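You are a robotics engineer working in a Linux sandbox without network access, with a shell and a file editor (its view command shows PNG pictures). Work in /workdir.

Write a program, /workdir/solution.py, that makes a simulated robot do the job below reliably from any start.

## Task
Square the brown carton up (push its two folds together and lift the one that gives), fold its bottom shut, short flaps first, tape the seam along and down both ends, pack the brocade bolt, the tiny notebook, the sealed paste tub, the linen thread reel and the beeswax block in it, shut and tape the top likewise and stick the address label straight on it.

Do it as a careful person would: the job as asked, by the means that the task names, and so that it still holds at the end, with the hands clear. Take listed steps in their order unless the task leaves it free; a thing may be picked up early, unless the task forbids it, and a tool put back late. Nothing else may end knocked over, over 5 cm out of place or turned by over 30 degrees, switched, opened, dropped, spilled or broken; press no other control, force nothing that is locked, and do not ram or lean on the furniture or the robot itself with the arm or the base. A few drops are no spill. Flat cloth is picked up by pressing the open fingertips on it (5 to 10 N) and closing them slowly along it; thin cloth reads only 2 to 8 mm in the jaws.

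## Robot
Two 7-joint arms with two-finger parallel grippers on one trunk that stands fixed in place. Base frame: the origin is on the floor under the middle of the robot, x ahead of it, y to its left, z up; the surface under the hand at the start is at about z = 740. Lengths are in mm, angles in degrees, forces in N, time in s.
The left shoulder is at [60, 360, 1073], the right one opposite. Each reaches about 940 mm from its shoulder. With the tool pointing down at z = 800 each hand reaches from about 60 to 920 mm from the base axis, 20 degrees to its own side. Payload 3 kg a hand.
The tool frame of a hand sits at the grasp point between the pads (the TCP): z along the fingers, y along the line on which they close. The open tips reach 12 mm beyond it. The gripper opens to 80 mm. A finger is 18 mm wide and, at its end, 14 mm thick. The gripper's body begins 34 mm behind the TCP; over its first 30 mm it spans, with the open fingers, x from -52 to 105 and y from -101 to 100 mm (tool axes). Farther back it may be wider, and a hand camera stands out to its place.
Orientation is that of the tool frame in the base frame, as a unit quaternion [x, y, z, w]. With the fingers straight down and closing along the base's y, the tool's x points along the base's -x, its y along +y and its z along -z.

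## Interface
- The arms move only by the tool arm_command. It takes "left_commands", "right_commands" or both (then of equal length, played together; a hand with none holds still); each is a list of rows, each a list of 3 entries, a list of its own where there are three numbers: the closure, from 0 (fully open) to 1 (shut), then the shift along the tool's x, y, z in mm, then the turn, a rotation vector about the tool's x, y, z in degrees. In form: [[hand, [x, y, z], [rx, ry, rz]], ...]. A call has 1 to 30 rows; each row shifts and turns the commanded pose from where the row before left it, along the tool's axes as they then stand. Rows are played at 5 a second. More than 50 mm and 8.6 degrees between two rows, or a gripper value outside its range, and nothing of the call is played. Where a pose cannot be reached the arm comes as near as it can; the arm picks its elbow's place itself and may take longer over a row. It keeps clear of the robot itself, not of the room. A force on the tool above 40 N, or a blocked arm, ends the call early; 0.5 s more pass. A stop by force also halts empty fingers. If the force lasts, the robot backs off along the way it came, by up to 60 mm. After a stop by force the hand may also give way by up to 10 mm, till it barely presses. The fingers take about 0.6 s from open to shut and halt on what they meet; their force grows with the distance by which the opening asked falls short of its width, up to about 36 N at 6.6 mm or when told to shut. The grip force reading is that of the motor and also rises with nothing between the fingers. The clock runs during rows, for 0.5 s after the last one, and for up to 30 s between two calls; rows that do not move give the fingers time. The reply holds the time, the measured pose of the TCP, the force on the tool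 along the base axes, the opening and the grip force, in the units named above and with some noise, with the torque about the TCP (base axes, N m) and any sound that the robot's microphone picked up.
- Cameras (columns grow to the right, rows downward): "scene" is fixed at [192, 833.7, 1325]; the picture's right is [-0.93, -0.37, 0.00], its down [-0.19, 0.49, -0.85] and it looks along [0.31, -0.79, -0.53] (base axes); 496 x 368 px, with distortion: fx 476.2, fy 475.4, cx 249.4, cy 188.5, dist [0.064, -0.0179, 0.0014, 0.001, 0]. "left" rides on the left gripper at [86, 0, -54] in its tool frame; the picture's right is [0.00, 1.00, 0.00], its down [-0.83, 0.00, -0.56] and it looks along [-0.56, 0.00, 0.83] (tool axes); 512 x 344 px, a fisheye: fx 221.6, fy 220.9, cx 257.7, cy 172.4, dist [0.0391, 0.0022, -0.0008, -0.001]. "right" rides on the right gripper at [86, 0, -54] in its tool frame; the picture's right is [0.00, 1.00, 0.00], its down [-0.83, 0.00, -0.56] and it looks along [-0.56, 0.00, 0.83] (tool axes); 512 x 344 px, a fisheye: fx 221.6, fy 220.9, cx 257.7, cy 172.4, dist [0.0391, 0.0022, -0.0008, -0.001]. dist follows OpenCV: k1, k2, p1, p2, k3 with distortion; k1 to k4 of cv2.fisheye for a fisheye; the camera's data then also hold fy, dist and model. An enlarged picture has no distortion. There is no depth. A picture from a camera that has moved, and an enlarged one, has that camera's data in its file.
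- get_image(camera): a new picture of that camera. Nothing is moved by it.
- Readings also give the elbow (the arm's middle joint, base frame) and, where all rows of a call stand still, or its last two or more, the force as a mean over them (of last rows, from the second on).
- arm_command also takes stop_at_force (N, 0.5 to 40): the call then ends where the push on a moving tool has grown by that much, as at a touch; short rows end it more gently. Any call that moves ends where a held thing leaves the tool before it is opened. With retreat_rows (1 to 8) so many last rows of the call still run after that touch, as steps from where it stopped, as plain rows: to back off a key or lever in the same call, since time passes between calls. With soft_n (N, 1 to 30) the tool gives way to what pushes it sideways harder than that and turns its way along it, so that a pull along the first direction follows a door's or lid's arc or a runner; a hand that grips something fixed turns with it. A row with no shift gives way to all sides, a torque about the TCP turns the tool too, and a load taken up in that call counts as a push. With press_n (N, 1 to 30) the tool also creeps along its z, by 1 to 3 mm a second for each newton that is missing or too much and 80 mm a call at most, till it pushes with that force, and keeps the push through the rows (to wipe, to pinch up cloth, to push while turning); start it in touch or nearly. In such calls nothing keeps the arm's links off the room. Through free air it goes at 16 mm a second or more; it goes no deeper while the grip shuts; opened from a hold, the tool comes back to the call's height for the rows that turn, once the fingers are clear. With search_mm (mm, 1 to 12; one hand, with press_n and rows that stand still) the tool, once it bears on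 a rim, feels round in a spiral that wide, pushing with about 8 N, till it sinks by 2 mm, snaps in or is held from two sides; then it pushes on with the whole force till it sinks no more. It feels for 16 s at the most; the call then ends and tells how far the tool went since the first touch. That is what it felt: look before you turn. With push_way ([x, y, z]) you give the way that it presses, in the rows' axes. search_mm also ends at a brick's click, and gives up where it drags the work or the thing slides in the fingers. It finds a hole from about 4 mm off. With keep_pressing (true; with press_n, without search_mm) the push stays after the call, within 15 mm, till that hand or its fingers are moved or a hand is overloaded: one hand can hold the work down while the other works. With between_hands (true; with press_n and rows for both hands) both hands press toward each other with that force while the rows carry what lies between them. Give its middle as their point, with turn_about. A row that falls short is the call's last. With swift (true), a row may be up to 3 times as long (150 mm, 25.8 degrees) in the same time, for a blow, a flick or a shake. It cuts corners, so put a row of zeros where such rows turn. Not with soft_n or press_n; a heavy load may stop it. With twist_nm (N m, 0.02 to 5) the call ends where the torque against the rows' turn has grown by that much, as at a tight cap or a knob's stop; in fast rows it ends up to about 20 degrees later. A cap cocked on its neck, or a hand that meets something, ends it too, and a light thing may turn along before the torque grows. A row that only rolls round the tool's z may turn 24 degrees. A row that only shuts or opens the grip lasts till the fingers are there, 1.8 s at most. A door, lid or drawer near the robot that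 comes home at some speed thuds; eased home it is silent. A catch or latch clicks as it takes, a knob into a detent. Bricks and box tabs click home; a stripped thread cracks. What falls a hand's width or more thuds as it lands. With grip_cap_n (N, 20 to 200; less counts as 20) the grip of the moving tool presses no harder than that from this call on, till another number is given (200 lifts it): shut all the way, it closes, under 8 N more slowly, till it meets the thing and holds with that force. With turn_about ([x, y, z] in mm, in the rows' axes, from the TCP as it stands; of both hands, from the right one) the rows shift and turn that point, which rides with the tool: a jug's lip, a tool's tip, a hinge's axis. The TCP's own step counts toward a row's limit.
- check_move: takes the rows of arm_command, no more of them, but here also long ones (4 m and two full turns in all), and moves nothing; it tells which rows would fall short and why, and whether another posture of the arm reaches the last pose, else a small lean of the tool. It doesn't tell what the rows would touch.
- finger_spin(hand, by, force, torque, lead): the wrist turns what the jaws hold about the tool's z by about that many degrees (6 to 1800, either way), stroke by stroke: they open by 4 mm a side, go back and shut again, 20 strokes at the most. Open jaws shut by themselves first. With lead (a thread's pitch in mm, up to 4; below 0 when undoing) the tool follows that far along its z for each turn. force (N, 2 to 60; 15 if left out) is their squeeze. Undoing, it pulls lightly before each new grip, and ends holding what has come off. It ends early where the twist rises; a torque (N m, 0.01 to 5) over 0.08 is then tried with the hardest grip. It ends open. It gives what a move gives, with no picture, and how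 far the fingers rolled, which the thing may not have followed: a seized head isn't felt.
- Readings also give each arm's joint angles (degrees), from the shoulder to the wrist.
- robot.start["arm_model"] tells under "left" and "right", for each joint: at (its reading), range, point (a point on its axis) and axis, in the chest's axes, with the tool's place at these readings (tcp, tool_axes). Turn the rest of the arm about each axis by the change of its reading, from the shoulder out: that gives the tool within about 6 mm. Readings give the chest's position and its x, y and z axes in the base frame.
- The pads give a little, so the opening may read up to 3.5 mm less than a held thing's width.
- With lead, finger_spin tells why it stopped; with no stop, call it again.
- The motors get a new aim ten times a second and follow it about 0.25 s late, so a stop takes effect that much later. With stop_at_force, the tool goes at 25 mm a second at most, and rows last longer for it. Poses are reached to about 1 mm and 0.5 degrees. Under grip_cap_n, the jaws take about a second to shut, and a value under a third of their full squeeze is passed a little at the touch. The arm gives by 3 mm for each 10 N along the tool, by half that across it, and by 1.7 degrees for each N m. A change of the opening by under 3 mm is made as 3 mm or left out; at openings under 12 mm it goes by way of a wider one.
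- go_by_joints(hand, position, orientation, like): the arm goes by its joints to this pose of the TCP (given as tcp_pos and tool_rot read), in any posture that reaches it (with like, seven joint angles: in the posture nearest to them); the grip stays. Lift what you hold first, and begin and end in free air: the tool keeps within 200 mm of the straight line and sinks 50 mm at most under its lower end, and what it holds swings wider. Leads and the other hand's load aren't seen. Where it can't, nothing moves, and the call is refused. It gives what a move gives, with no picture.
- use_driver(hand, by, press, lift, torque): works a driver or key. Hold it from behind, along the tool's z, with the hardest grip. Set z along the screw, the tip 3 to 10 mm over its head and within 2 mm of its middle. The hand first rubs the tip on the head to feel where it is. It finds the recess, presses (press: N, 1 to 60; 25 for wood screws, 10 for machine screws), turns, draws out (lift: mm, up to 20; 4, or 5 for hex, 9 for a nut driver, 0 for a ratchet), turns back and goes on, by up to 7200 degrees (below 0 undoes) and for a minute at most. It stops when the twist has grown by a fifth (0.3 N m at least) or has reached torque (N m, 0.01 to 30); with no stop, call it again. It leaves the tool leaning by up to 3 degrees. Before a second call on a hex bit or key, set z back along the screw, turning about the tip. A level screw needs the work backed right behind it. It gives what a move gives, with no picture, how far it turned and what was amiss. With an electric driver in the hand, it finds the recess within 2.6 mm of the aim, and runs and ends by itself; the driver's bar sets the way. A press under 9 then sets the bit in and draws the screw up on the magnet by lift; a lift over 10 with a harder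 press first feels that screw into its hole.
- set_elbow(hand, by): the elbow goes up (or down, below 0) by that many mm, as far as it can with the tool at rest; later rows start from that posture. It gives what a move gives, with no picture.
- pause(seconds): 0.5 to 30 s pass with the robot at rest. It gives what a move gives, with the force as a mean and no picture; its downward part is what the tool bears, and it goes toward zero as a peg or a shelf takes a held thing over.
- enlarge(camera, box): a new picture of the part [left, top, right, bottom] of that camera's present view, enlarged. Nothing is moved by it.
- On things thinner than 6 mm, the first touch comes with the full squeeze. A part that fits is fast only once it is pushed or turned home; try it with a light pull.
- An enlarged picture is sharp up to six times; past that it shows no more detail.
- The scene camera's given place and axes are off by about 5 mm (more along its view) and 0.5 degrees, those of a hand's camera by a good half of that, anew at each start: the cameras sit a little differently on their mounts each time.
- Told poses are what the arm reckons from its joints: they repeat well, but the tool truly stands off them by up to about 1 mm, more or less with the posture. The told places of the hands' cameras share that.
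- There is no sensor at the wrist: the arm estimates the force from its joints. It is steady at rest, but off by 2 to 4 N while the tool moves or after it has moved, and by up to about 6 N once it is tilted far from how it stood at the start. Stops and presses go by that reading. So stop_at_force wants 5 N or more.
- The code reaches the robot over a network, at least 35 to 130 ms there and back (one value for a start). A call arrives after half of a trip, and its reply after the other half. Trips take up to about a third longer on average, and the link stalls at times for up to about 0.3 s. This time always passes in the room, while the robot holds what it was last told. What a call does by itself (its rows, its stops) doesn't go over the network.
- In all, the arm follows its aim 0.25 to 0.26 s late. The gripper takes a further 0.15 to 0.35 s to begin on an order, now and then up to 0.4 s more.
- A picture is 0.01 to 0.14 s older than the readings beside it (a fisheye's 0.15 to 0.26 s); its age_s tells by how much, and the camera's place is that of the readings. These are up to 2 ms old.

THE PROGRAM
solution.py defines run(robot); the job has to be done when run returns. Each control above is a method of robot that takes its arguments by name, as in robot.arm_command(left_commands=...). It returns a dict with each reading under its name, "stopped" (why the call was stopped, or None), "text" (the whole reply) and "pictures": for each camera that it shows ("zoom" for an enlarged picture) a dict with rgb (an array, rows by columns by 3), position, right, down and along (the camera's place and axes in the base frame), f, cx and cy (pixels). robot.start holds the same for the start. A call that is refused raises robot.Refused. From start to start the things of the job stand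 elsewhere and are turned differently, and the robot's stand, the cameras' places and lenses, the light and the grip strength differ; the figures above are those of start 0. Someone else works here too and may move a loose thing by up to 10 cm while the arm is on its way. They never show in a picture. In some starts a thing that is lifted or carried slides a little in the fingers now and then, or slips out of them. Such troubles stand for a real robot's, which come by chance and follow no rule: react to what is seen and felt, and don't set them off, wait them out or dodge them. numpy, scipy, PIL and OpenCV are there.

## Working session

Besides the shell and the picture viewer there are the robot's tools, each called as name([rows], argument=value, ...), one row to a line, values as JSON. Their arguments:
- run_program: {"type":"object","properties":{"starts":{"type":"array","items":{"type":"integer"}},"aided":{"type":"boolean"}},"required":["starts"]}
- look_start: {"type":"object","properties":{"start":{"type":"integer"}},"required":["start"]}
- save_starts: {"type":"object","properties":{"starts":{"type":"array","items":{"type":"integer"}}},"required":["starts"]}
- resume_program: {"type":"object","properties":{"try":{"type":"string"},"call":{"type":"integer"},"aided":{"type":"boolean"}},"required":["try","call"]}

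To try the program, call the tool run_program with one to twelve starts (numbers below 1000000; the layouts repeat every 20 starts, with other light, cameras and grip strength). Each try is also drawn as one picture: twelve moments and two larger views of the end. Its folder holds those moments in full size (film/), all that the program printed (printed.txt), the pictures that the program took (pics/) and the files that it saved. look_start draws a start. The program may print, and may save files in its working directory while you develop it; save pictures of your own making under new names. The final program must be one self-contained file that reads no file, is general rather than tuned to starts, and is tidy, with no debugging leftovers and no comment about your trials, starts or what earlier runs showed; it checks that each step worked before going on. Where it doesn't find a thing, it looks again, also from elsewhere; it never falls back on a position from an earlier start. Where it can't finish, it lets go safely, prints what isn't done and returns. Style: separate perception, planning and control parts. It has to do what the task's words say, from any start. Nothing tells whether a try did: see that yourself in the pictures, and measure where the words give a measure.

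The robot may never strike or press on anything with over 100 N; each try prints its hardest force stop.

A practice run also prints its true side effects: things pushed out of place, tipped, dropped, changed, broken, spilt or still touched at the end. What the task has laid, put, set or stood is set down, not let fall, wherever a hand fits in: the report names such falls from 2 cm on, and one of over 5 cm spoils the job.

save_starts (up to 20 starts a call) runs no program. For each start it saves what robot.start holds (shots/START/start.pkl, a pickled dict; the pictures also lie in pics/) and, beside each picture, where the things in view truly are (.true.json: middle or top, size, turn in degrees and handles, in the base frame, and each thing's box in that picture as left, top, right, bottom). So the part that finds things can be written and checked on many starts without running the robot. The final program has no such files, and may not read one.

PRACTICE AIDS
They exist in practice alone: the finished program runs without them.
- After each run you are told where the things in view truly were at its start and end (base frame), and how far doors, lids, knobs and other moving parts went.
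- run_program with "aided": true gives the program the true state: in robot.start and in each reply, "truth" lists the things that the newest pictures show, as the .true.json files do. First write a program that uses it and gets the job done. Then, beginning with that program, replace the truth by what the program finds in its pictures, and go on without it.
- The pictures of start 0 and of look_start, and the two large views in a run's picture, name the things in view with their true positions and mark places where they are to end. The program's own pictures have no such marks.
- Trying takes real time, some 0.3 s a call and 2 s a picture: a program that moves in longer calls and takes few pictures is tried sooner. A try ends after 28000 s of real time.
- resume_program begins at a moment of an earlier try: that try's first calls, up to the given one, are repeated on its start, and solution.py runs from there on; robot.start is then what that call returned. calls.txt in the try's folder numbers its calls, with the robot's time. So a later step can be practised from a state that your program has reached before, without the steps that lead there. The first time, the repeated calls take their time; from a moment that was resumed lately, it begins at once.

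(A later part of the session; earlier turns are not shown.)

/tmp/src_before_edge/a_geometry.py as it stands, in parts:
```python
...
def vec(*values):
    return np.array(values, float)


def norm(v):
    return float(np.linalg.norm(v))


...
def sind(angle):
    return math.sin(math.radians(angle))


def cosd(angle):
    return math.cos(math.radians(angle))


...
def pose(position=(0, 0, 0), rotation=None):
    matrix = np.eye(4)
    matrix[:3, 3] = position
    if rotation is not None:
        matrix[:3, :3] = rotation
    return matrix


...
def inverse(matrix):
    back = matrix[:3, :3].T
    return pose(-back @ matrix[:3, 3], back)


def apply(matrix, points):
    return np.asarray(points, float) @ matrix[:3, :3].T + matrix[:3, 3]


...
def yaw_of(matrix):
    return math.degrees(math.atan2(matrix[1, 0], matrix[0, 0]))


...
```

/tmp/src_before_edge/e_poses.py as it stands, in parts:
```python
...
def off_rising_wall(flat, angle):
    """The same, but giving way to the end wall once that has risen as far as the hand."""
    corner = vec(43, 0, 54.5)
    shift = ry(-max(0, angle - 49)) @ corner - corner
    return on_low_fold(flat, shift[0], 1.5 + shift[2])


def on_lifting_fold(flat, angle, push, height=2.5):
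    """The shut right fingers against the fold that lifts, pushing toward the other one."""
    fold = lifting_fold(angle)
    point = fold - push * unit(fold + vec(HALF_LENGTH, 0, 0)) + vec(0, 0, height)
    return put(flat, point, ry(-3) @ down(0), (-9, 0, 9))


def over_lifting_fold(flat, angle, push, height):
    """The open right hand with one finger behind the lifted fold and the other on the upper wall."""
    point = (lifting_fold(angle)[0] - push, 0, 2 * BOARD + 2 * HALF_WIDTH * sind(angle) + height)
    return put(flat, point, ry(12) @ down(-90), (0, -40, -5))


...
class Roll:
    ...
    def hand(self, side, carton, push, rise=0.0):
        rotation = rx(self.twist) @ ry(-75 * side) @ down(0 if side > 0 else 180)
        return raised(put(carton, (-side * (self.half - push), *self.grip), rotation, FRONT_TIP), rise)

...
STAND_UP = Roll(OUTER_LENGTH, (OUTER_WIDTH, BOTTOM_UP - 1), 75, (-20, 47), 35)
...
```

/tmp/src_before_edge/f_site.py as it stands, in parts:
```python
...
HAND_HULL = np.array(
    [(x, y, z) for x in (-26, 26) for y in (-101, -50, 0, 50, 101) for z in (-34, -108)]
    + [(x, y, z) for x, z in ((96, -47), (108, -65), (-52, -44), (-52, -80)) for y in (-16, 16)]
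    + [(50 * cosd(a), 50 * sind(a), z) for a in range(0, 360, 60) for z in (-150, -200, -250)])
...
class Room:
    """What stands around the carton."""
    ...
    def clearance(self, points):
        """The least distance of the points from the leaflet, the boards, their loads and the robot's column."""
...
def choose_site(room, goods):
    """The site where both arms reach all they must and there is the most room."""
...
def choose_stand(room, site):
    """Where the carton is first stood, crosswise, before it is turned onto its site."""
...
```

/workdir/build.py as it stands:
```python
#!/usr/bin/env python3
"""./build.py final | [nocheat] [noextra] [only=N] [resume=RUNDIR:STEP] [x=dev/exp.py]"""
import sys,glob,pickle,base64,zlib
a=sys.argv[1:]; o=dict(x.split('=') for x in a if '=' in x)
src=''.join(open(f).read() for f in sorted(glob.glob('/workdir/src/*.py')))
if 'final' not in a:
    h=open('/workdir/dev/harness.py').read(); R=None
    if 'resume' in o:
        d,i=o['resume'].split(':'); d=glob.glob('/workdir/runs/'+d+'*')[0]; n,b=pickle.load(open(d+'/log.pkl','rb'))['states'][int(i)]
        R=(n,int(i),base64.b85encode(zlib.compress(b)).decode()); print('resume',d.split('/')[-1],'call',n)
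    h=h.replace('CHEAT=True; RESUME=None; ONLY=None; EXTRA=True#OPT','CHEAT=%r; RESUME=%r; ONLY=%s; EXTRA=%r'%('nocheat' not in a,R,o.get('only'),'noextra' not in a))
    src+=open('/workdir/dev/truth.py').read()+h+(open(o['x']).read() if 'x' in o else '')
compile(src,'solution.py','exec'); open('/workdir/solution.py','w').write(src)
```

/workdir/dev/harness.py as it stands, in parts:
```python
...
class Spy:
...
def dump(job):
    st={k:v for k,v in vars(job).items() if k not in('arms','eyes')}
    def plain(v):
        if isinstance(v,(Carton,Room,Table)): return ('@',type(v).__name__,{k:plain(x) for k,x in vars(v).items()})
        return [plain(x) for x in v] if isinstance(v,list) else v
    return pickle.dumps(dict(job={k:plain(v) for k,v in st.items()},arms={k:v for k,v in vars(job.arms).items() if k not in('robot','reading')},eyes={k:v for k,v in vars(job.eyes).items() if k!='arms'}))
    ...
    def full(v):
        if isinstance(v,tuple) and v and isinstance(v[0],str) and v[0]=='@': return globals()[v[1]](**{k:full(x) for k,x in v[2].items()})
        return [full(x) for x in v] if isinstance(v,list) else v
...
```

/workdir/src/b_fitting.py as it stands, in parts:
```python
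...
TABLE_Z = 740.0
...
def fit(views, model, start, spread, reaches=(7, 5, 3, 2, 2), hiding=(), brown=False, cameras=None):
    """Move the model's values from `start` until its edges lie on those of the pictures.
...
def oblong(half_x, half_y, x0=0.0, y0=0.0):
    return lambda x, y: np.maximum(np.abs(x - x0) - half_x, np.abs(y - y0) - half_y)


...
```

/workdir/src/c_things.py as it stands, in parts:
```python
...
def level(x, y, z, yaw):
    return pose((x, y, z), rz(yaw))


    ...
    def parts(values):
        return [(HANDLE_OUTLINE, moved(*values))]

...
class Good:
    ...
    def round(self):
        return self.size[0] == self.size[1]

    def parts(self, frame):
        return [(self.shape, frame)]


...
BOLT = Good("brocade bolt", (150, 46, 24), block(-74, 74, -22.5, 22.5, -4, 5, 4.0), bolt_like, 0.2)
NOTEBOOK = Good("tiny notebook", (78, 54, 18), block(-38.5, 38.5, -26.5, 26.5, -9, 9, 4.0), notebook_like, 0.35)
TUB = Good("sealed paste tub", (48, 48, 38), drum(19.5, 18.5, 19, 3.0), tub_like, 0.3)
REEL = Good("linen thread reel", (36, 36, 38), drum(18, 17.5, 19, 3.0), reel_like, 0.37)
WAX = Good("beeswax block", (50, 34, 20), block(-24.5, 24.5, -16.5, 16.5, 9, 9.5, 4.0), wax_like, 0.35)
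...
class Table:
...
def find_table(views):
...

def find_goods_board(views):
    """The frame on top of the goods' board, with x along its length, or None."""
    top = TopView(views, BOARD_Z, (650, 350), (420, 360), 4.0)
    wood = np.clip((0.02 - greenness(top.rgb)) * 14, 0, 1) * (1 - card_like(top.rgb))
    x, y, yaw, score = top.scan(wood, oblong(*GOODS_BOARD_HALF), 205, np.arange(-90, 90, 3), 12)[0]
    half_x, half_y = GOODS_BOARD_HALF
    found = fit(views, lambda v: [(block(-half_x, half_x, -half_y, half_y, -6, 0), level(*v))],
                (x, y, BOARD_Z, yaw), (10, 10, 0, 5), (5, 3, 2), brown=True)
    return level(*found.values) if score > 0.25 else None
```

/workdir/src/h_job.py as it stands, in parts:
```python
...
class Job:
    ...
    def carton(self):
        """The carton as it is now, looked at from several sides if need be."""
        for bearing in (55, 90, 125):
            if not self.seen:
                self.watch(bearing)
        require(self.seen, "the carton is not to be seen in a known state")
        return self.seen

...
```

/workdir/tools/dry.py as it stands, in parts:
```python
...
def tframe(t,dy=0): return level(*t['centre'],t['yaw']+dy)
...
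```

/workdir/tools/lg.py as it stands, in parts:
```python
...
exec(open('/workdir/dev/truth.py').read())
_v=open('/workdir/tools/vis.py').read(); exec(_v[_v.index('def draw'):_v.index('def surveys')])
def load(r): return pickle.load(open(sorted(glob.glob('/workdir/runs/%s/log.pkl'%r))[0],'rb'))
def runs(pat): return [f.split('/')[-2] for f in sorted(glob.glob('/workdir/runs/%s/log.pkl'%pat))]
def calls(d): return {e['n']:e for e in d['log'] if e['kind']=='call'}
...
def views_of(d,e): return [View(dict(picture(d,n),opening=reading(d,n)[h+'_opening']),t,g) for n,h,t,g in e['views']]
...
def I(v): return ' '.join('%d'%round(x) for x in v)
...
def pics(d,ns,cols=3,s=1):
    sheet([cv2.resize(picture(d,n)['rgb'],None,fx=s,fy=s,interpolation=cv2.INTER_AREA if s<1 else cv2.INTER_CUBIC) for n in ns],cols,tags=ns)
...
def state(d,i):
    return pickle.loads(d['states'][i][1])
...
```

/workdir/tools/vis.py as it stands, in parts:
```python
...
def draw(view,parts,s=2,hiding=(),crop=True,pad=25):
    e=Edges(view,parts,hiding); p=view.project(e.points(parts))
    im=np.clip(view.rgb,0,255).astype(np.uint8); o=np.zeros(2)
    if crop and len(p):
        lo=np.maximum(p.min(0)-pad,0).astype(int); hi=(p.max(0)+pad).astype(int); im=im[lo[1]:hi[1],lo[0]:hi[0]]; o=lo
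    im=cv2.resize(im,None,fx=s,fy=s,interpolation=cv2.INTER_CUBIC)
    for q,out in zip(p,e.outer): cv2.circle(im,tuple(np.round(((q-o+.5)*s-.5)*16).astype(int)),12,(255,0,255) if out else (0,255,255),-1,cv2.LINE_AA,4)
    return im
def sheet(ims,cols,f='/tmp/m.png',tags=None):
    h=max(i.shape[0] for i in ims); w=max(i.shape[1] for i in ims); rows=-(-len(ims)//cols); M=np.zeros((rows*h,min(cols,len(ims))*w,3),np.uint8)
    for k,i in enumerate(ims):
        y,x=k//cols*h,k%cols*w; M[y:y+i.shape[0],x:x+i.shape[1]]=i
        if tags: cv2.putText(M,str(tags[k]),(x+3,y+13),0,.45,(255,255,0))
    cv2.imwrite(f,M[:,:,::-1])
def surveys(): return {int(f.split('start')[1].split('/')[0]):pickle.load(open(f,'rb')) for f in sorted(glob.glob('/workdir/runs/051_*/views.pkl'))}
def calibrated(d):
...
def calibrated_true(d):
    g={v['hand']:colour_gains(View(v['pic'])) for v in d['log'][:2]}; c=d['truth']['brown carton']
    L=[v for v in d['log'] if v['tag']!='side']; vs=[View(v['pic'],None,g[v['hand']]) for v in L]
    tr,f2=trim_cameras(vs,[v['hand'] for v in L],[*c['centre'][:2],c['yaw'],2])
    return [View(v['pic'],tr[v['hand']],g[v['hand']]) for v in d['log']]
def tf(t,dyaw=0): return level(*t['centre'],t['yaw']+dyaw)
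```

```bash
cd /workdir
cat > /tmp/t9.py <<'EOF'
exec(open('/workdir/tools/lg.py').read())
import json
ims=[];tags=[]
def rect(F,hx,hy,x0=0): return apply(F,[(x0+a*hx,b*hy,0) for a,b in((1,1),(1,-1),(-1,-1),(-1,1))])
LAY={}
for s in range(20):
    T={}
    for c in('scene','left','right'):
        j=json.load(open('shots/%d/pics/000_%s.true.json'%(s,c))); j=j.get('things',j) if isinstance(j,dict) else j
        for t in j: T[t['name']]=t
    LAY[s]=T
    miss=[k for k in('brown carton','goods board','red tape gun','linen thread reel') if k not in T]
    if 'goods board' in T and 'brown carton' in T:
        Fc=level(*T['brown carton']['centre'][:2],0,T['brown carton']['yaw']); Fb=level(*T['goods board']['centre'][:2],0,T['goods board']['yaw'])
        g=lambda w: min(oblong(170,110)(*apply(inverse(Fb)@Fc,(u,w+dw,0))[:2]) for u in(-110,-136) for dw in(-14,14))
        gc=min(oblong(170,110)(*apply(inverse(Fb)@Fc,(-110,w,0))[:2]) for w in range(-126,127,6))
        print(s,miss,'finger gap at w=-40,0,40: %.0f %.0f %.0f'%(g(-40),g(0),g(40)),'carton gap %.0f'%gc)
    else: print(s,miss)
pickle.dump(LAY,open('/tmp/lay.pkl','wb'))
d=load('056_start4'); pics(d,[n for n in calls(d) if calls(d)[n]['pics'] and 18<n<23],2,1.2)
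EOF
python3 /tmp/t9.py
```

```text
0 [] finger gap at w=-40,0,40: 102 63 23 carton gap -1
1 ['goods board']
2 ['goods board']
3 ['goods board']
4 ['goods board', 'red tape gun']
5 ['goods board']
6 ['red tape gun'] finger gap at w=-40,0,40: 115 107 100 carton gap 111
7 [] finger gap at w=-40,0,40: -6 -5 -3 carton gap 18
8 ['red tape gun'] finger gap at w=-40,0,40: -29 -33 -37 carton gap -19
9 ['red tape gun'] finger gap at w=-40,0,40: 104 77 50 carton gap 19
10 ['red tape gun'] finger gap at w=-40,0,40: 79 58 37 carton gap 20
11 ['goods board', 'red tape gun']
12 ['red tape gun'] finger gap at w=-40,0,40: 48 60 72 carton gap 56
13 ['goods board']
14 [] finger gap at w=-40,0,40: 70 84 98 carton gap 68
15 ['red tape gun'] finger gap at w=-40,0,40: 7 18 29 carton gap 22
16 ['goods board']
17 ['goods board']
18 ['red tape gun'] finger gap at w=-40,0,40: 34 26 18 carton gap 28
19 ['goods board', 'red tape gun']
```

View /tmp/m.png

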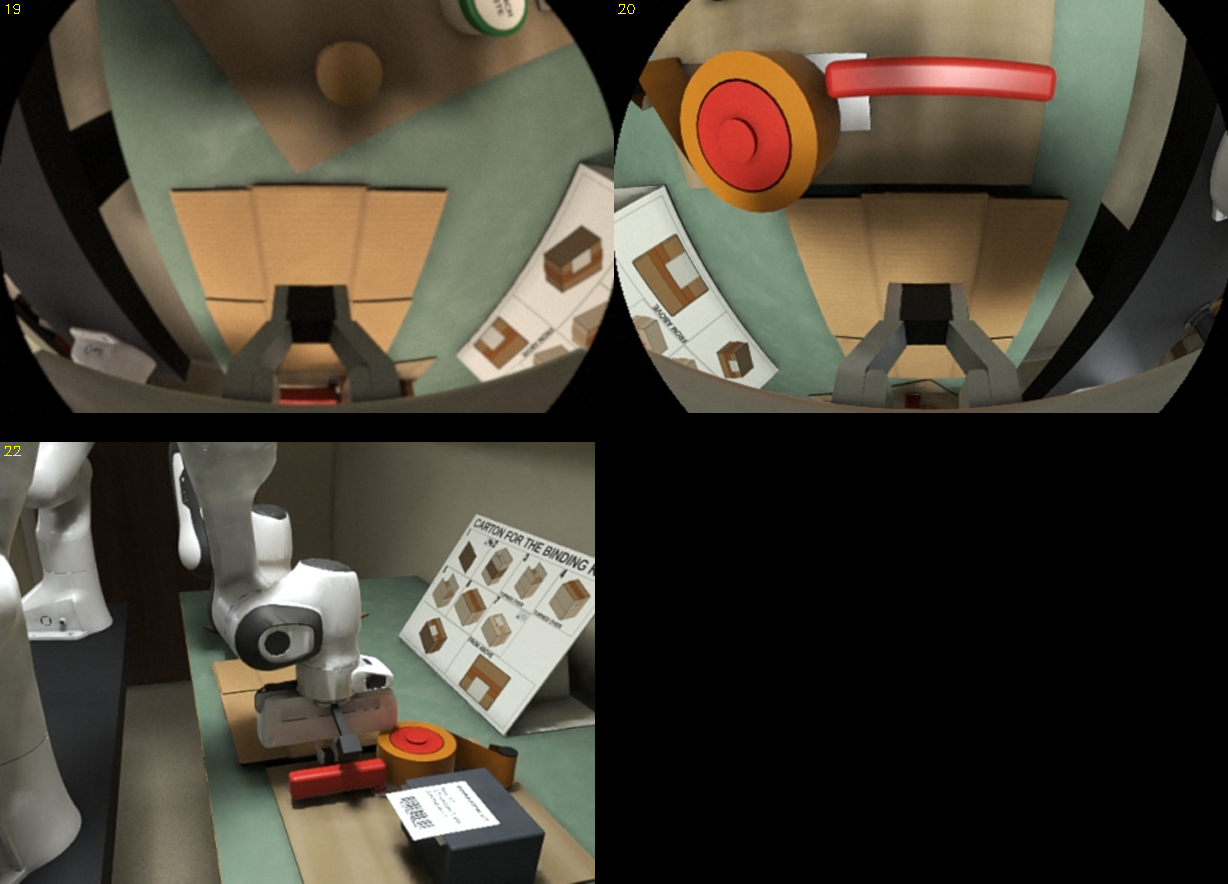

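```bash
cd /workdir; ./build.py nocheat noextra only=1
```

```text
(no output)
```

run_program(starts=[10,13,15,18], aided=true)

```text
start 10: the program ran to its end; ended at 32 s after 17 calls; force stops 0; side effects: none; picture: runs/058_start10/film.png
truly, at the start (base frame, mm): brown carton middle [434.0, 43.0, 742.0], turned -70.0 degrees; brocade bolt middle [419.0, 359.0, 758.0], turned 80.0 degrees; brown carton inside top [392.0, 28.0, 818.0], turned -70.0 degrees; tiny notebook middle [394.0, 461.0, 755.0], turned 74.0 degrees; sealed paste tub middle [497.0, 439.0, 765.0], turned 78.0 degrees; linen thread reel middle [601.0, 422.0, 765.0], turned 78.0 degrees; beeswax block middle [557.0, 334.0, 756.0], turned 86.0 degrees; address label middle [499.0, -523.0, 821.0], turned -75.0 degrees; goods board middle [492.0, 389.0, 743.0], turned 78.0 degrees; carton leaflet middle [776.0, -22.0, 873.0], turned -85.0 degrees; brown carton back top flap middle [568.0, -69.0, 751.0], turned to 0.0 degrees (shut 90.0, open 0.0); brown carton right top flap middle [576.0, -103.0, 744.0], turned to -0.0 degrees (shut 90.0, open 0.0); brown carton back wall middle [484.0, -99.0, 751.0], turned to 178.0 degrees (shut 90.0, open 0.0); brown carton right wall middle [496.0, -132.0, 744.0], turned to 2.0 degrees (shut 90.0, open 0.0); brown carton back bottom flap middle [401.0, -128.0, 751.0], turned to 0.0 degrees (shut 90.0, open 0.0); brown carton right bottom flap middle [416.0, -160.0, 744.0], turned to -0.0 degrees (shut 90.0, open 0.0)
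truly, at the end (base frame, mm): brown carton middle [434.0, 43.0, 742.0], turned -70.0 degrees; brocade bolt middle [419.0, 359.0, 758.0], turned 80.0 degrees; brown carton inside top [392.0, 28.0, 818.0], turned -70.0 degrees; tiny notebook middle [394.0, 461.0, 755.0], turned 74.0 degrees; sealed paste tub middle [497.0, 439.0, 765.0], turned 78.0 degrees; linen thread reel middle [601.0, 422.0, 765.0], turned 78.0 degrees; beeswax block middle [557.0, 334.0, 756.0], turned 86.0 degrees; address label middle [499.0, -523.0, 821.0], turned -75.0 degrees; brown carton back wall middle [484.0, -99.0, 751.0], turned to 178.0 degrees (shut 90.0, open 0.0); brown carton back bottom flap middle [401.0, -128.0, 751.0], turned to 0.0 degrees (shut 90.0, open 0.0); brown carton front bottom flap middle [351.0, 13.0, 742.0], turned to 0.0 degrees (shut 90.0, open 0.0); brown carton left wall middle [422.0, 76.0, 748.0], turned to 2.0 degrees (shut 90.0, open 0.0); brown carton left bottom flap middle [342.0, 47.0, 748.0], turned to 0.0 degrees (shut 90.0, open 0.0); brown carton right wall middle [496.0, -132.0, 744.0], turned to 2.0 degrees (shut 90.0, open 0.0); brown carton right bottom flap middle [416.0, -160.0, 744.0], turned to -0.0 degrees (shut 90.0, open 0.0); brown carton back top flap middle [568.0, -69.0, 751.0], turned to 0.0 degrees (shut 90.0, open 0.0)
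truly, parts that move: brown carton back top flap turns from 90 (shut) to 0 (open) degrees: 0 at the start, 0 to 0 on the way, 0 at the end; brown carton right top flap turns from 90 (shut) to 0 (open) degrees: -0 at the start, -0 to -0 on the way, -0 at the end; brown carton back wall turns from 90 (shut) to 0 (open) degrees: 178 at the start, 178 to 178 on the way, 178 at the end; brown carton right wall turns from 90 (shut) to 0 (open) degrees: 2 at the start, 2 to 2 on the way, 2 at the end; brown carton back bottom flap turns from 90 (shut) to 0 (open) degrees: 0 at the start, 0 to 0 on the way, 0 at the end; brown carton right bottom flap turns from 90 (shut) to 0 (open) degrees: -0 at the start, -0 to -0 on the way, -0 at the end; brown carton left wall turns from 90 (shut) to 0 (open) degrees: 2 at the start, 2 to 2 on the way, 2 at the end; brown carton front bottom flap turns from 90 (shut) to 0 (open) degrees: 0 at the start, 0 to 0 on the way, 0 at the end
all steps done
clock 32 real 66

start 13: the program ran to its end; ended at 32 s after 17 calls; force stops 0; side effects: none; picture: runs/058_start13/film.png
truly, at the start (base frame, mm): brown carton middle [538.0, 124.0, 742.0], turned -106.0 degrees; brocade bolt middle [594.0, 387.0, 758.0], turned 179.0 degrees; brown carton inside top [495.0, 136.0, 818.0], turned -106.0 degrees; tiny notebook middle [497.0, 347.0, 755.0], turned 173.0 degrees; sealed paste tub middle [502.0, 451.0, 765.0], turned 177.0 degrees; linen thread reel middle [503.0, 557.0, 765.0], turned 177.0 degrees; beeswax block middle [596.0, 527.0, 756.0], turned -175.0 degrees; address label middle [548.0, -416.0, 821.0], turned -92.0 degrees; brown carton back wall middle [497.0, -20.0, 751.0], turned to 178.0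 degrees (shut 90.0, open 0.0); brown carton back bottom flap middle [411.0, 4.0, 751.0], turned to 0.0 degrees (shut 90.0, open 0.0); brown carton right bottom flap middle [405.0, -30.0, 744.0], turned to -0.0 degrees (shut 90.0, open 0.0); brown carton back top flap middle [582.0, -45.0, 751.0], turned to 0.0 degrees (shut 90.0, open 0.0); brown carton front bottom flap middle [453.0, 149.0, 742.0], turned to 0.0 degrees (shut 90.0, open 0.0); brown carton front top flap middle [623.0, 99.0, 742.0], turned to 0.0 degrees (shut 90.0, open 0.0); brown carton left wall middle [548.0, 158.0, 748.0], turned to 2.0 degrees (shut 90.0, open 0.0); red tape gun middle [563.0, -263.0, 775.0], turned -2.0 degrees
truly, at the end (base frame, mm): brown carton middle [538.0, 124.0, 742.0], turned -106.0 degrees; brocade bolt middle [594.0, 387.0, 758.0], turned 179.0 degrees; brown carton inside top [495.0, 136.0, 818.0], turned -106.0 degrees; tiny notebook middle [497.0, 347.0, 755.0], turned 173.0 degrees; sealed paste tub middle [502.0, 451.0, 765.0], turned 177.0 degrees; linen thread reel middle [503.0, 557.0, 765.0], turned 177.0 degrees; beeswax block middle [596.0, 527.0, 756.0], turned -175.0 degrees; address label middle [548.0, -416.0, 821.0], turned -92.0 degrees; brown carton back wall middle [497.0, -20.0, 751.0], turned to 178.0 degrees (shut 90.0, open 0.0); brown carton back bottom flap middle [411.0, 4.0, 751.0], turned to 0.0 degrees (shut 90.0, open 0.0); brown carton right bottom flap middle [405.0, -30.0, 744.0], turned to -0.0 degrees (shut 90.0, open 0.0); brown carton front bottom flap middle [453.0, 149.0, 742.0], turned to 0.0 degrees (shut 90.0, open 0.0); brown carton back top flap middle [582.0, -45.0, 751.0], turned to 0.0 degrees (shut 90.0, open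 0.0); brown carton left wall middle [548.0, 158.0, 748.0], turned to 2.0 degrees (shut 90.0, open 0.0); brown carton left bottom flap middle [466.0, 181.0, 748.0], turned to 0.0 degrees (shut 90.0, open 0.0); goods board middle [553.0, 454.0, 743.0], turned 177.0 degrees
truly, parts that move: brown carton back wall turns from 90 (shut) to 0 (open) degrees: 178 at the start, 178 to 178 on the way, 178 at the end; brown carton back bottom flap turns from 90 (shut) to 0 (open) degrees: 0 at the start, 0 to 0 on the way, 0 at the end; brown carton right bottom flap turns from 90 (shut) to 0 (open) degrees: -0 at the start, -0 to -0 on the way, -0 at the end; brown carton back top flap turns from 90 (shut) to 0 (open) degrees: 0 at the start, 0 to 0 on the way, 0 at the end; brown carton front bottom flap turns from 90 (shut) to 0 (open) degrees: 0 at the start, 0 to 0 on the way, 0 at the end; brown carton front top flap turns from 90 (shut) to 0 (open) degrees: 0 at the start, 0 to 0 on the way, 0 at the end; brown carton left wall turns from 90 (shut) to 0 (open) degrees: 2 at the start, 2 to 2 on the way, 2 at the end; brown carton left bottom flap turns from 90 (shut) to 0 (open) degrees: 0 at the start, 0 to 0 on the way, 0 at the end
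  #17 brocade bolt off [-1  7  0  0]
all steps done
clock 32 real 65

start 15: the program ran to its end; ended at 33 s after 17 calls; force stops 0; side effects: none; picture: runs/058_start15/film.png
truly, at the start (base frame, mm): brown carton middle [541.0, 62.0, 742.0], turned -100.0 degrees; brocade bolt middle [517.0, 339.0, 758.0], turned 98.0 degrees; brown carton inside top [497.0, 70.0, 818.0], turned -100.0 degrees; tiny notebook middle [463.0, 429.0, 755.0], turned 92.0 degrees; sealed paste tub middle [568.0, 440.0, 765.0], turned 96.0 degrees; linen thread reel middle [672.0, 455.0, 765.0], turned 96.0 degrees; beeswax block middle [656.0, 358.0, 756.0], turned 104.0 degrees; address label middle [579.0, -456.0, 821.0], turned -99.0 degrees; brown carton back wall middle [514.0, -85.0, 751.0], turned to 178.0 degrees (shut 90.0, open 0.0); goods board middle [578.0, 390.0, 743.0], turned 96.0 degrees; brown carton back top flap middle [602.0, -101.0, 751.0], turned to 0.0 degrees (shut 90.0, open 0.0); brown carton back bottom flap middle [427.0, -69.0, 751.0], turned to 0.0 degrees (shut 90.0, open 0.0); brown carton left wall middle [547.0, 97.0, 748.0], turned to 2.0 degrees (shut 90.0, open 0.0); brown carton front top flap middle [628.0, 46.0, 742.0], turned to 0.0 degrees (shut 90.0, open 0.0); brown carton right bottom flap middle [424.0, -104.0, 744.0], turned to -0.0 degrees (shut 90.0, open 0.0); brown carton front bottom flap middle [454.0, 78.0, 742.0], turned to 0.0 degrees (shut 90.0, open 0.0)
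truly, at the end (base frame, mm): brown carton middle [541.0, 62.0, 742.0], turned -100.0 degrees; brocade bolt middle [517.0, 339.0, 758.0], turned 98.0 degrees; brown carton inside top [497.0, 70.0, 818.0], turned -100.0 degrees; tiny notebook middle [463.0, 429.0, 755.0], turned 92.0 degrees; sealed paste tub middle [568.0, 440.0, 765.0], turned 96.0 degrees; linen thread reel middle [672.0, 455.0, 765.0], turned 96.0 degrees; beeswax block middle [656.0, 358.0, 756.0], turned 104.0 degrees; address label middle [579.0, -456.0, 821.0], turned -99.0 degrees; brown carton back wall middle [514.0, -85.0, 751.0], turned to 178.0 degrees (shut 90.0, open 0.0); brown carton back bottom flap middle [427.0, -69.0, 751.0], turned to 0.0 degrees (shut 90.0, open 0.0); brown carton front bottom flap middle [454.0, 78.0, 742.0], turned to 0.0 degrees (shut 90.0, open 0.0); brown carton right bottom flap middle [424.0, -104.0, 744.0], turned to -0.0 degrees (shut 90.0, open 0.0); brown carton left wall middle [547.0, 97.0, 748.0], turned to 2.0 degrees (shut 90.0, open 0.0); brown carton left bottom flap middle [464.0, 112.0, 748.0], turned to 0.0 degrees (shut 90.0, open 0.0); brown carton back top flap middle [602.0, -101.0, 751.0], turned to 0.0 degrees (shut 90.0, open 0.0); goods board middle [578.0, 390.0, 743.0], turned 96.0 degrees
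truly, parts that move: brown carton back wall turns from 90 (shut) to 0 (open) degrees: 178 at the start, 178 to 178 on the way, 178 at the end; brown carton back top flap turns from 90 (shut) to 0 (open) degrees: 0 at the start, 0 to 0 on the way, 0 at the end; brown carton back bottom flap turns from 90 (shut) to 0 (open) degrees: 0 at the start, 0 to 0 on the way, 0 at the end; brown carton left wall turns from 90 (shut) to 0 (open) degrees: 2 at the start, 2 to 2 on the way, 2 at the end; brown carton front top flap turns from 90 (shut) to 0 (open) degrees: 0 at the start, 0 to 0 on the way, 0 at the end; brown carton right bottom flap turns from 90 (shut) to 0 (open) degrees: -0 at the start, -0 to -0 on the way, -0 at the end; brown carton front bottom flap turns from 90 (shut) to 0 (open) degrees: 0 at the start, 0 to 0 on the way, 0 at the end; brown carton left bottom flap turns from 90 (shut) to 0 (open) degrees: 0 at the start, 0 to 0 on the way, 0 at the end
  #17 brocade bolt off [-1  7  0  1]
all steps done
clock 33 real 66

start 18: the program ran to its end; ended at 33 s after 17 calls; force stops 0; side effects: none; picture: runs/058_start18/film.png
truly, at the start (base frame, mm): brown carton middle [538.0, 145.0, 742.0], turned -101.0 degrees; brocade bolt middle [566.0, 444.0, 758.0], turned 69.0 degrees; brown carton inside top [494.0, 154.0, 818.0], turned -101.0 degrees; tiny notebook middle [561.0, 549.0, 755.0], turned 63.0 degrees; sealed paste tub middle [658.0, 509.0, 765.0], turned 67.0 degrees; linen thread reel middle [757.0, 473.0, 765.0], turned 67.0 degrees; beeswax block middle [697.0, 395.0, 756.0], turned 75.0 degrees; address label middle [548.0, -410.0, 821.0], turned -90.0 degrees; brown carton back wall middle [509.0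, -2.0, 751.0], turned to 178.0 degrees (shut 90.0, open 0.0); brown carton back top flap middle [596.0, -19.0, 751.0], turned to 0.0 degrees (shut 90.0, open 0.0); brown carton back bottom flap middle [422.0, 15.0, 751.0], turned to 0.0 degrees (shut 90.0, open 0.0); goods board middle [643.0, 461.0, 743.0], turned 67.0 degrees; brown carton left bottom flap middle [461.0, 196.0, 748.0], turned to 0.0 degrees (shut 90.0, open 0.0); brown carton front top flap middle [625.0, 128.0, 742.0], turned to 0.0 degrees (shut 90.0, open 0.0); brown carton left wall middle [545.0, 179.0, 748.0], turned to 2.0 degrees (shut 90.0, open 0.0); brown carton left top flap middle [628.0, 163.0, 748.0], turned to 0.0 degrees (shut 90.0, open 0.0)
truly, at the end (base frame, mm): brown carton middle [538.0, 145.0, 742.0], turned -101.0 degrees; brocade bolt middle [566.0, 444.0, 758.0], turned 69.0 degrees; brown carton inside top [494.0, 154.0, 818.0], turned -101.0 degrees; tiny notebook middle [561.0, 549.0, 755.0], turned 63.0 degrees; sealed paste tub middle [658.0, 509.0, 765.0], turned 67.0 degrees; linen thread reel middle [757.0, 473.0, 765.0], turned 67.0 degrees; beeswax block middle [697.0, 395.0, 756.0], turned 75.0 degrees; address label middle [548.0, -410.0, 821.0], turned -90.0 degrees; brown carton back wall middle [509.0, -2.0, 751.0], turned to 178.0 degrees (shut 90.0, open 0.0); brown carton back bottom flap middle [422.0, 15.0, 751.0], turned to 0.0 degrees (shut 90.0, open 0.0); brown carton front bottom flap middle [451.0, 162.0, 742.0], turned to 0.0 degrees (shut 90.0, open 0.0); brown carton left wall middle [545.0, 179.0, 748.0], turned to 2.0 degrees (shut 90.0, open 0.0); brown carton back top flap middle [596.0, -19.0, 751.0], turned to 0.0 degrees (shut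 90.0, open 0.0); brown carton left bottom flap middle [461.0, 196.0, 748.0], turned to 0.0 degrees (shut 90.0, open 0.0); goods board middle [643.0, 461.0, 743.0], turned 67.0 degrees; brown carton front top flap middle [625.0, 128.0, 742.0], turned to 0.0 degrees (shut 90.0, open 0.0)
truly, parts that move: brown carton back wall turns from 90 (shut) to 0 (open) degrees: 178 at the start, 178 to 178 on the way, 178 at the end; brown carton back top flap turns from 90 (shut) to 0 (open) degrees: 0 at the start, 0 to 0 on the way, 0 at the end; brown carton back bottom flap turns from 90 (shut) to 0 (open) degrees: 0 at the start, 0 to 0 on the way, 0 at the end; brown carton left bottom flap turns from 90 (shut) to 0 (open) degrees: 0 at the start, 0 to 0 on the way, 0 at the end; brown carton front top flap turns from 90 (shut) to 0 (open) degrees: 0 at the start, 0 to 0 on the way, 0 at the end; brown carton left wall turns from 90 (shut) to 0 (open) degrees: 2 at the start, 2 to 2 on the way, 2 at the end; brown carton left top flap turns from 90 (shut) to 0 (open) degrees: 0 at the start, 0 to 0 on the way, 0 at the end; brown carton front bottom flap turns from 90 (shut) to 0 (open) degrees: 0 at the start, 0 to 0 on the way, 0 at the end
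  #17 brocade bolt off [2 8 0 0]
all steps done
clock 33 real 66
```

```bash
cd /workdir; cat > tools/mklay.py <<'EOF'
exec(open('/workdir/tools/lg.py').read())
_v=open('/workdir/tools/vis.py').read(); exec(_v[_v.index('def surveys'):])
LAY={}
for k,d in surveys().items():
    vs=calibrated_true(d); T=d['truth']; c=T['brown carton']; t=find_table(vs)
    LAY[k%20]=dict(table=vars(t),board=find_goods_board(vs),gun=tf(T['red tape gun']),flat=vec(*c['centre'][:2],c['yaw'],2),goods={g.name:tf(T[g.name],0 if g is WAX else 90) for g in (BOLT,NOTEBOOK,TUB,WAX,REEL)})
for r in runs('05[368]_*'):
    d=load(r)
    if 1 not in d['states']: continue
    j=state(d,1)['job']; room=j['room'][2]
    LAY[int(r.split('start')[1])%20]=dict(table=room['table'][2],board=room['goods_board'],gun=room['gun'],flat=j['seen'][2]['values'][:4],goods=j['goods'])
pickle.dump(LAY,open('/workdir/dev/layouts.pkl','wb')); print(sorted(LAY))
EOF
python3 tools/mklay.py
cat > tools/lay.py <<'EOF'
"""exec after lg.py: LAY = {k:(room,flat values,goods)}; plan() draws a layout from above"""
LAY={k:(Room(Table(**v['table']),v['board'],v['gun']),v['flat'],v['goods']) for k,v in sorted(pickle.load(open('/workdir/dev/layouts.pkl','rb')).items())}
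def rect(F,hx,hy,x0=0,y0=0): return apply(F,[(x0+a*hx,y0+b*hy,0) for a,b in((1,1),(1,-1),(-1,-1),(-1,1))])
def plan(k,extra=(),s=.25):
    room,flat,goods=LAY[k]; im=np.full((int(800*s),int(1250*s),3),40,np.uint8)
    def poly(p,c,closed=True): cv2.polylines(im,[np.int32(np.column_stack([(625-p[:,1])*s,(1000-p[:,0])*s])*16)],closed,c,1,cv2.LINE_AA,4)
    t=room.table; poly(np.array([(t.front,-600),(t.front,600)]),(0,160,0)); poly(np.column_stack([t.back,t.across]),(255,255,255),False)
    poly(rect(room.goods_board,170,110),(150,150,90)); poly(rect(room.gun,170,145,1,-75.5),(150,150,90)); poly(rect(room.gun,65,11,-88,-18),(255,0,0)); poly(rect(room.gun,50,50,35,9),(255,0,0))
    for g in (BOLT,NOTEBOOK,TUB,WAX,REEL):
        if g.name in goods: poly(rect(goods[g.name],g.size[0]/2,g.size[1]/2),(90,120,255))
    poly(rect(level(*flat[:2],0,flat[2]),185,126,75),(255,160,60))
    for p,c in extra: poly(p,c)
    return im
EOF
cat > /tmp/t10.py <<'EOF'
exec(open('/workdir/tools/lg.py').read()); exec(open('/workdir/tools/lay.py').read())
ims=[]
for k,(room,flat,goods) in LAY.items():
    site=choose_site(room,goods); F=level(*flat[:2],TABLE_Z,flat[2])
    fl=room.clearance(apply(F,[(u,w,0) for u in(-110,-136) for w in(-14,0,14)])); fr=room.clearance(apply(F,[(u,w,0) for u in(260,286) for w in(-14,0,14)]))
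    hl=min(room.clearance(apply(off_rising_wall(F,a),HAND_HULL)) for a in(0,60,80,100)); hr=room.clearance(apply(on_lifting_fold(F,2,-8),HAND_HULL))
    hv=min(room.clearance(apply(over_lifting_fold(F,a,0,0),HAND_HULL)) for a in(13,60,90,130))
    G=F@pose((8,0,0)); st=choose_stand(room,site)
    ro=[min(room.clearance(apply(STAND_UP.hand(s,STAND_UP.carton(G,st,sh),p),HAND_HULL)) for sh in(0,1) for p in(4,-28)) for s in(1,-1)]
    print(k,'front %.0f flat %s site %s y%.0f | fingers %.0f %.0f hull %.0f %.0f v %.0f roll %s'%(room.table.front,I(flat[:3]),I(site[:2,3]),yaw_of(site),fl,fr,hl,hr,hv,I(ro)))
    ims.append(plan(k,[(rect(site,113,78),(0,255,255))]))
sheet(ims,4,tags=list(LAY))
EOF
python3 /tmp/t10.py
```

```text
[0, 1, 2, 3, 4, 5, 6, 7, 8, 9, 10, 11, 12, 13, 14, 15, 16, 17, 18, 19]
0 front 301 flat 464 8 -73 site 464 23 y2 | fingers 18 65 hull 17 5 v 34 roll 17 54
1 front 400 flat 637 66 -69 site 532 31 y-1 | fingers 42 23 hull 13 -11 v 22 roll 17 10
2 front 349 flat 487 177 -93 site 497 92 y0 | fingers 68 28 hull 14 28 v 49 roll 17 -3
3 front 301 flat 515 154 -93 site 440 133 y4 | fingers 67 9 hull 19 -0 v -9 roll 17 15
4 front 301 flat 466 -34 -89 site 504 -8 y0 | fingers -6 -6 hull 5 -11 v 22 roll 17 -3
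5 front 400 flat 608 148 -60 site 532 87 y-1 | fingers 29 42 hull 4 13 v 50 roll 17 1
6 front 349 flat 559 60 -101 site 481 56 y0 | fingers 49 -3 hull 16 -11 v 0 roll 17 16
7 front 400 flat 601 32 -84 site 524 4 y0 | fingers 53 -6 hull 16 -11 v -9 roll 17 1
8 front 400 flat 559 102 -85 site 508 45 y0 | fingers 26 4 hull 16 14 v 21 roll 7 19
9 front 502 flat 671 22 -83 site 602 48 y-10 | fingers 20 -6 hull 8 -0 v 17 roll 6 56
10 front 250 flat 434 43 -70 site 440 61 y4 | fingers 116 54 hull 34 8 v 32 roll 17 52
11 front 400 flat 588 203 -86 site 532 103 y-1 | fingers 39 50 hull 16 32 v 51 roll 25 24
12 front 250 flat 484 31 -99 site 440 45 y4 | fingers 4 -0 hull 15 -11 v 21 roll 6 37
13 front 301 flat 538 124 -106 site 440 77 y4 | fingers 23 36 hull 11 24 v 49 roll 5 33
14 front 400 flat 612 36 -122 site 532 -9 y-1 | fingers 23 50 hull 4 47 v 51 roll 5 -3
15 front 349 flat 541 63 -100 site 497 36 y0 | fingers 77 -1 hull 18 19 v 39 roll 17 34
16 front 400 flat 620 74 -71 site 516 72 y0 | fingers 29 5 hull 12 -11 v 23 roll 6 15
17 front 349 flat 500 23 -74 site 505 -9 y0 | fingers 41 26 hull 17 5 v -3 roll 17 14
18 front 298 flat 538 144 -101 site 480 81 y0 | fingers 84 48 hull 25 26 v 50 roll 22 11
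19 front 298 flat 502 87 -100 site 456 95 y2 | fingers 75 14 hull 22 -5 v 38 roll 17 51
```

View /tmp/m.png

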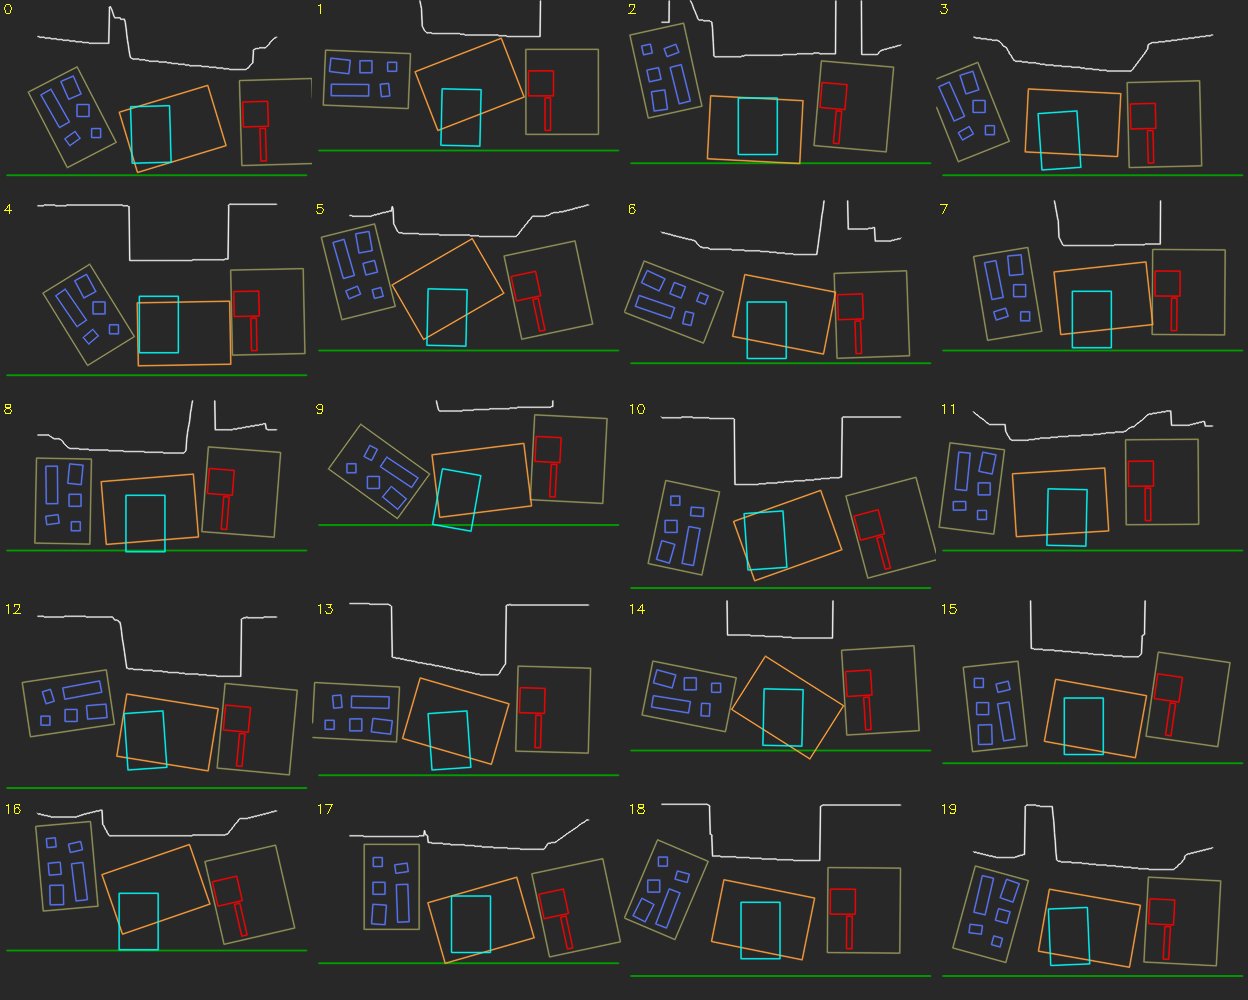

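```bash
cd /workdir
cat > /tmp/t11.py <<'EOF'
exec(open('/workdir/tools/lg.py').read())
G={g.name:g for g in (BOLT,NOTEBOOK,TUB,WAX,REEL)}; ims=[];tags=[]
for r in ('056_start1','056_start7'):
    d=load(r); seen=set()
    for e in d['log']:
        if e['kind']=='thing' and e['name'] in G and e['args'][2][0]<200 and e['name'] not in seen and e['name'] in(BOLT.name,TUB.name,REEL.name):
            seen.add(e['name']); v=views_of(d,e)[0]; ims.append(np.clip(v.rgb,0,255).astype(np.uint8)[:, 50:-50]); tags.append(r[9:]+' %d'%e['n'])
sheet(ims,3,tags=tags)
EOF
python3 /tmp/t11.py
```

```text
(no output)
```

View /tmp/m.png

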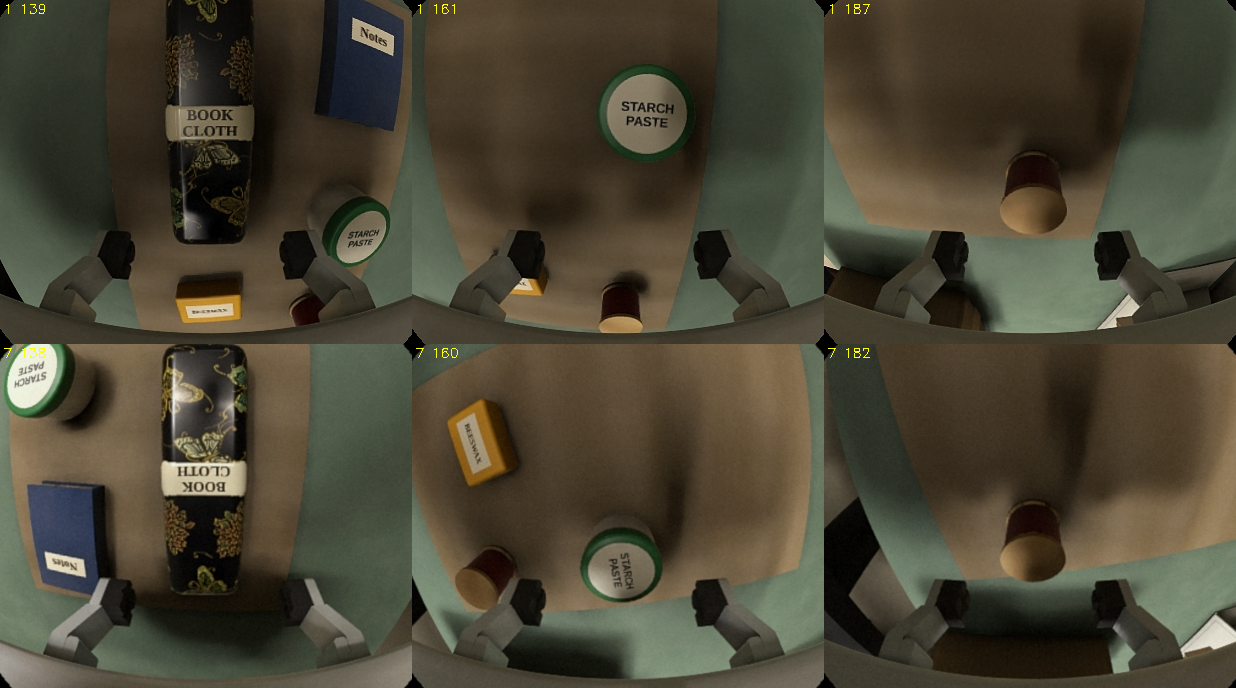

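```bash
cd /workdir; cat > /tmp/t12.py <<'EOF'
exec(open('/workdir/tools/lg.py').read())
G={g.name:g for g in (BOLT,NOTEBOOK,TUB,WAX,REEL)}
S={}
for r in runs('056_*'):
    d=load(r)
    for e in d['log']:
        if e['kind']=='thing' and e['name'] in G and e['args'][2][0]<200 and e['true']:
            S.setdefault(e['name'],[]).append((r,e['n'],views_of(d,e)[0],tframe(e['true'],0 if 'wax' in e['name'] else 90),e['args'][1]))
def small(v,k):
    w=copy.copy(v); w.rgb=cv2.resize(v.rgb,None,fx=1/k,fy=1/k,interpolation=cv2.INTER_AREA); w.smooth=cv2.GaussianBlur(w.rgb,(0,0),.6); w.focal=v.focal/k; w.centre=(v.centre+.5)/k-.5; return w
rng=np.random.default_rng(0); ims=[]
for name,L in S.items():
    g=G[name]
    for k,reaches in ((2,(8,5,4,3,2,2)),(2.6667,(7,5,4,3,2,2))):
        o='';neg=[]
        for r,n,v,T,pri in L:
            if norm(T[:2,3]-pri)>12: continue
            w=small(v,k); res=[]
            for a in range(0,360,90):
                st=(T[0,3]+7*cosd(a),T[1,3]+7*sind(a),T[2,3],yaw_of(T)+rng.uniform(-2,2))
                f=fit([w],lambda u:g.parts(level(*u)),st,(8,8,0,0 if g.round else 5),reaches); res.append((norm(f.values[:2]-T[:2,3]),f.support))
                for dd in(25,45):
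                    st=(T[0,3]+dd*cosd(a+30),T[1,3]+dd*sind(a+30),T[2,3],yaw_of(T)); f2=fit([w],lambda u:g.parts(level(*u)),st,(8,8,0,0 if g.round else 5),reaches)
                    if norm(f2.values[:2]-T[:2,3])>5: neg.append(f2.support)
            o+=' %.1f/%.2f'%(max(x for x,_ in res),min(x for _,x in res))
            if k==2 and len(ims)<30 and r in('056_start1','056_start7'): ims.append(draw(v,g.parts(T),1.5,pad=15))
        print(name,k,o,'neg',np.round(sorted(neg)[-3:],2).tolist())
sheet(ims,6)
EOF
python3 /tmp/t12.py
```

```text
brocade bolt 2  0.6/0.89 1.9/0.70 5.1/0.60 10.2/0.57 neg [0.83, 0.89, 0.89]
brocade bolt 2.6667  3.4/0.47 2.1/0.70 5.1/0.66 1.4/0.80 neg [0.87, 0.95, 1.0]
tiny notebook 2  7.3/0.82 7.9/0.75 7.0/0.85 7.5/0.71 neg [0.54, 0.54, 0.76]
tiny notebook 2.6667  7.3/0.82 7.9/0.74 7.1/0.88 7.7/0.72 neg [0.58, 0.59, 0.72]
sealed paste tub 2  8.8/0.61 8.9/0.69 8.2/0.56 8.6/0.60 neg [0.39, 0.43, 0.45]
sealed paste tub 2.6667  8.8/0.68 8.7/0.66 8.2/0.66 8.6/0.75 neg [0.44, 0.46, 0.47]
beeswax block 2  7.4/0.58 10.7/0.77 8.6/0.67 8.0/0.85 neg [0.55, 0.6, 0.77]
beeswax block 2.6667  9.9/0.75 1.6/0.88 6.8/0.73 7.9/0.81 neg [0.64, 0.7, 0.81]
linen thread reel 2  1.2/1.00 0.4/0.85 0.3/0.89 0.5/0.94 neg [0.38, 0.38, 0.39]
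linen thread reel 2.6667  1.4/0.97 0.4/0.86 0.3/0.86 0.5/0.94 neg [0.42, 0.46, 0.53]
```

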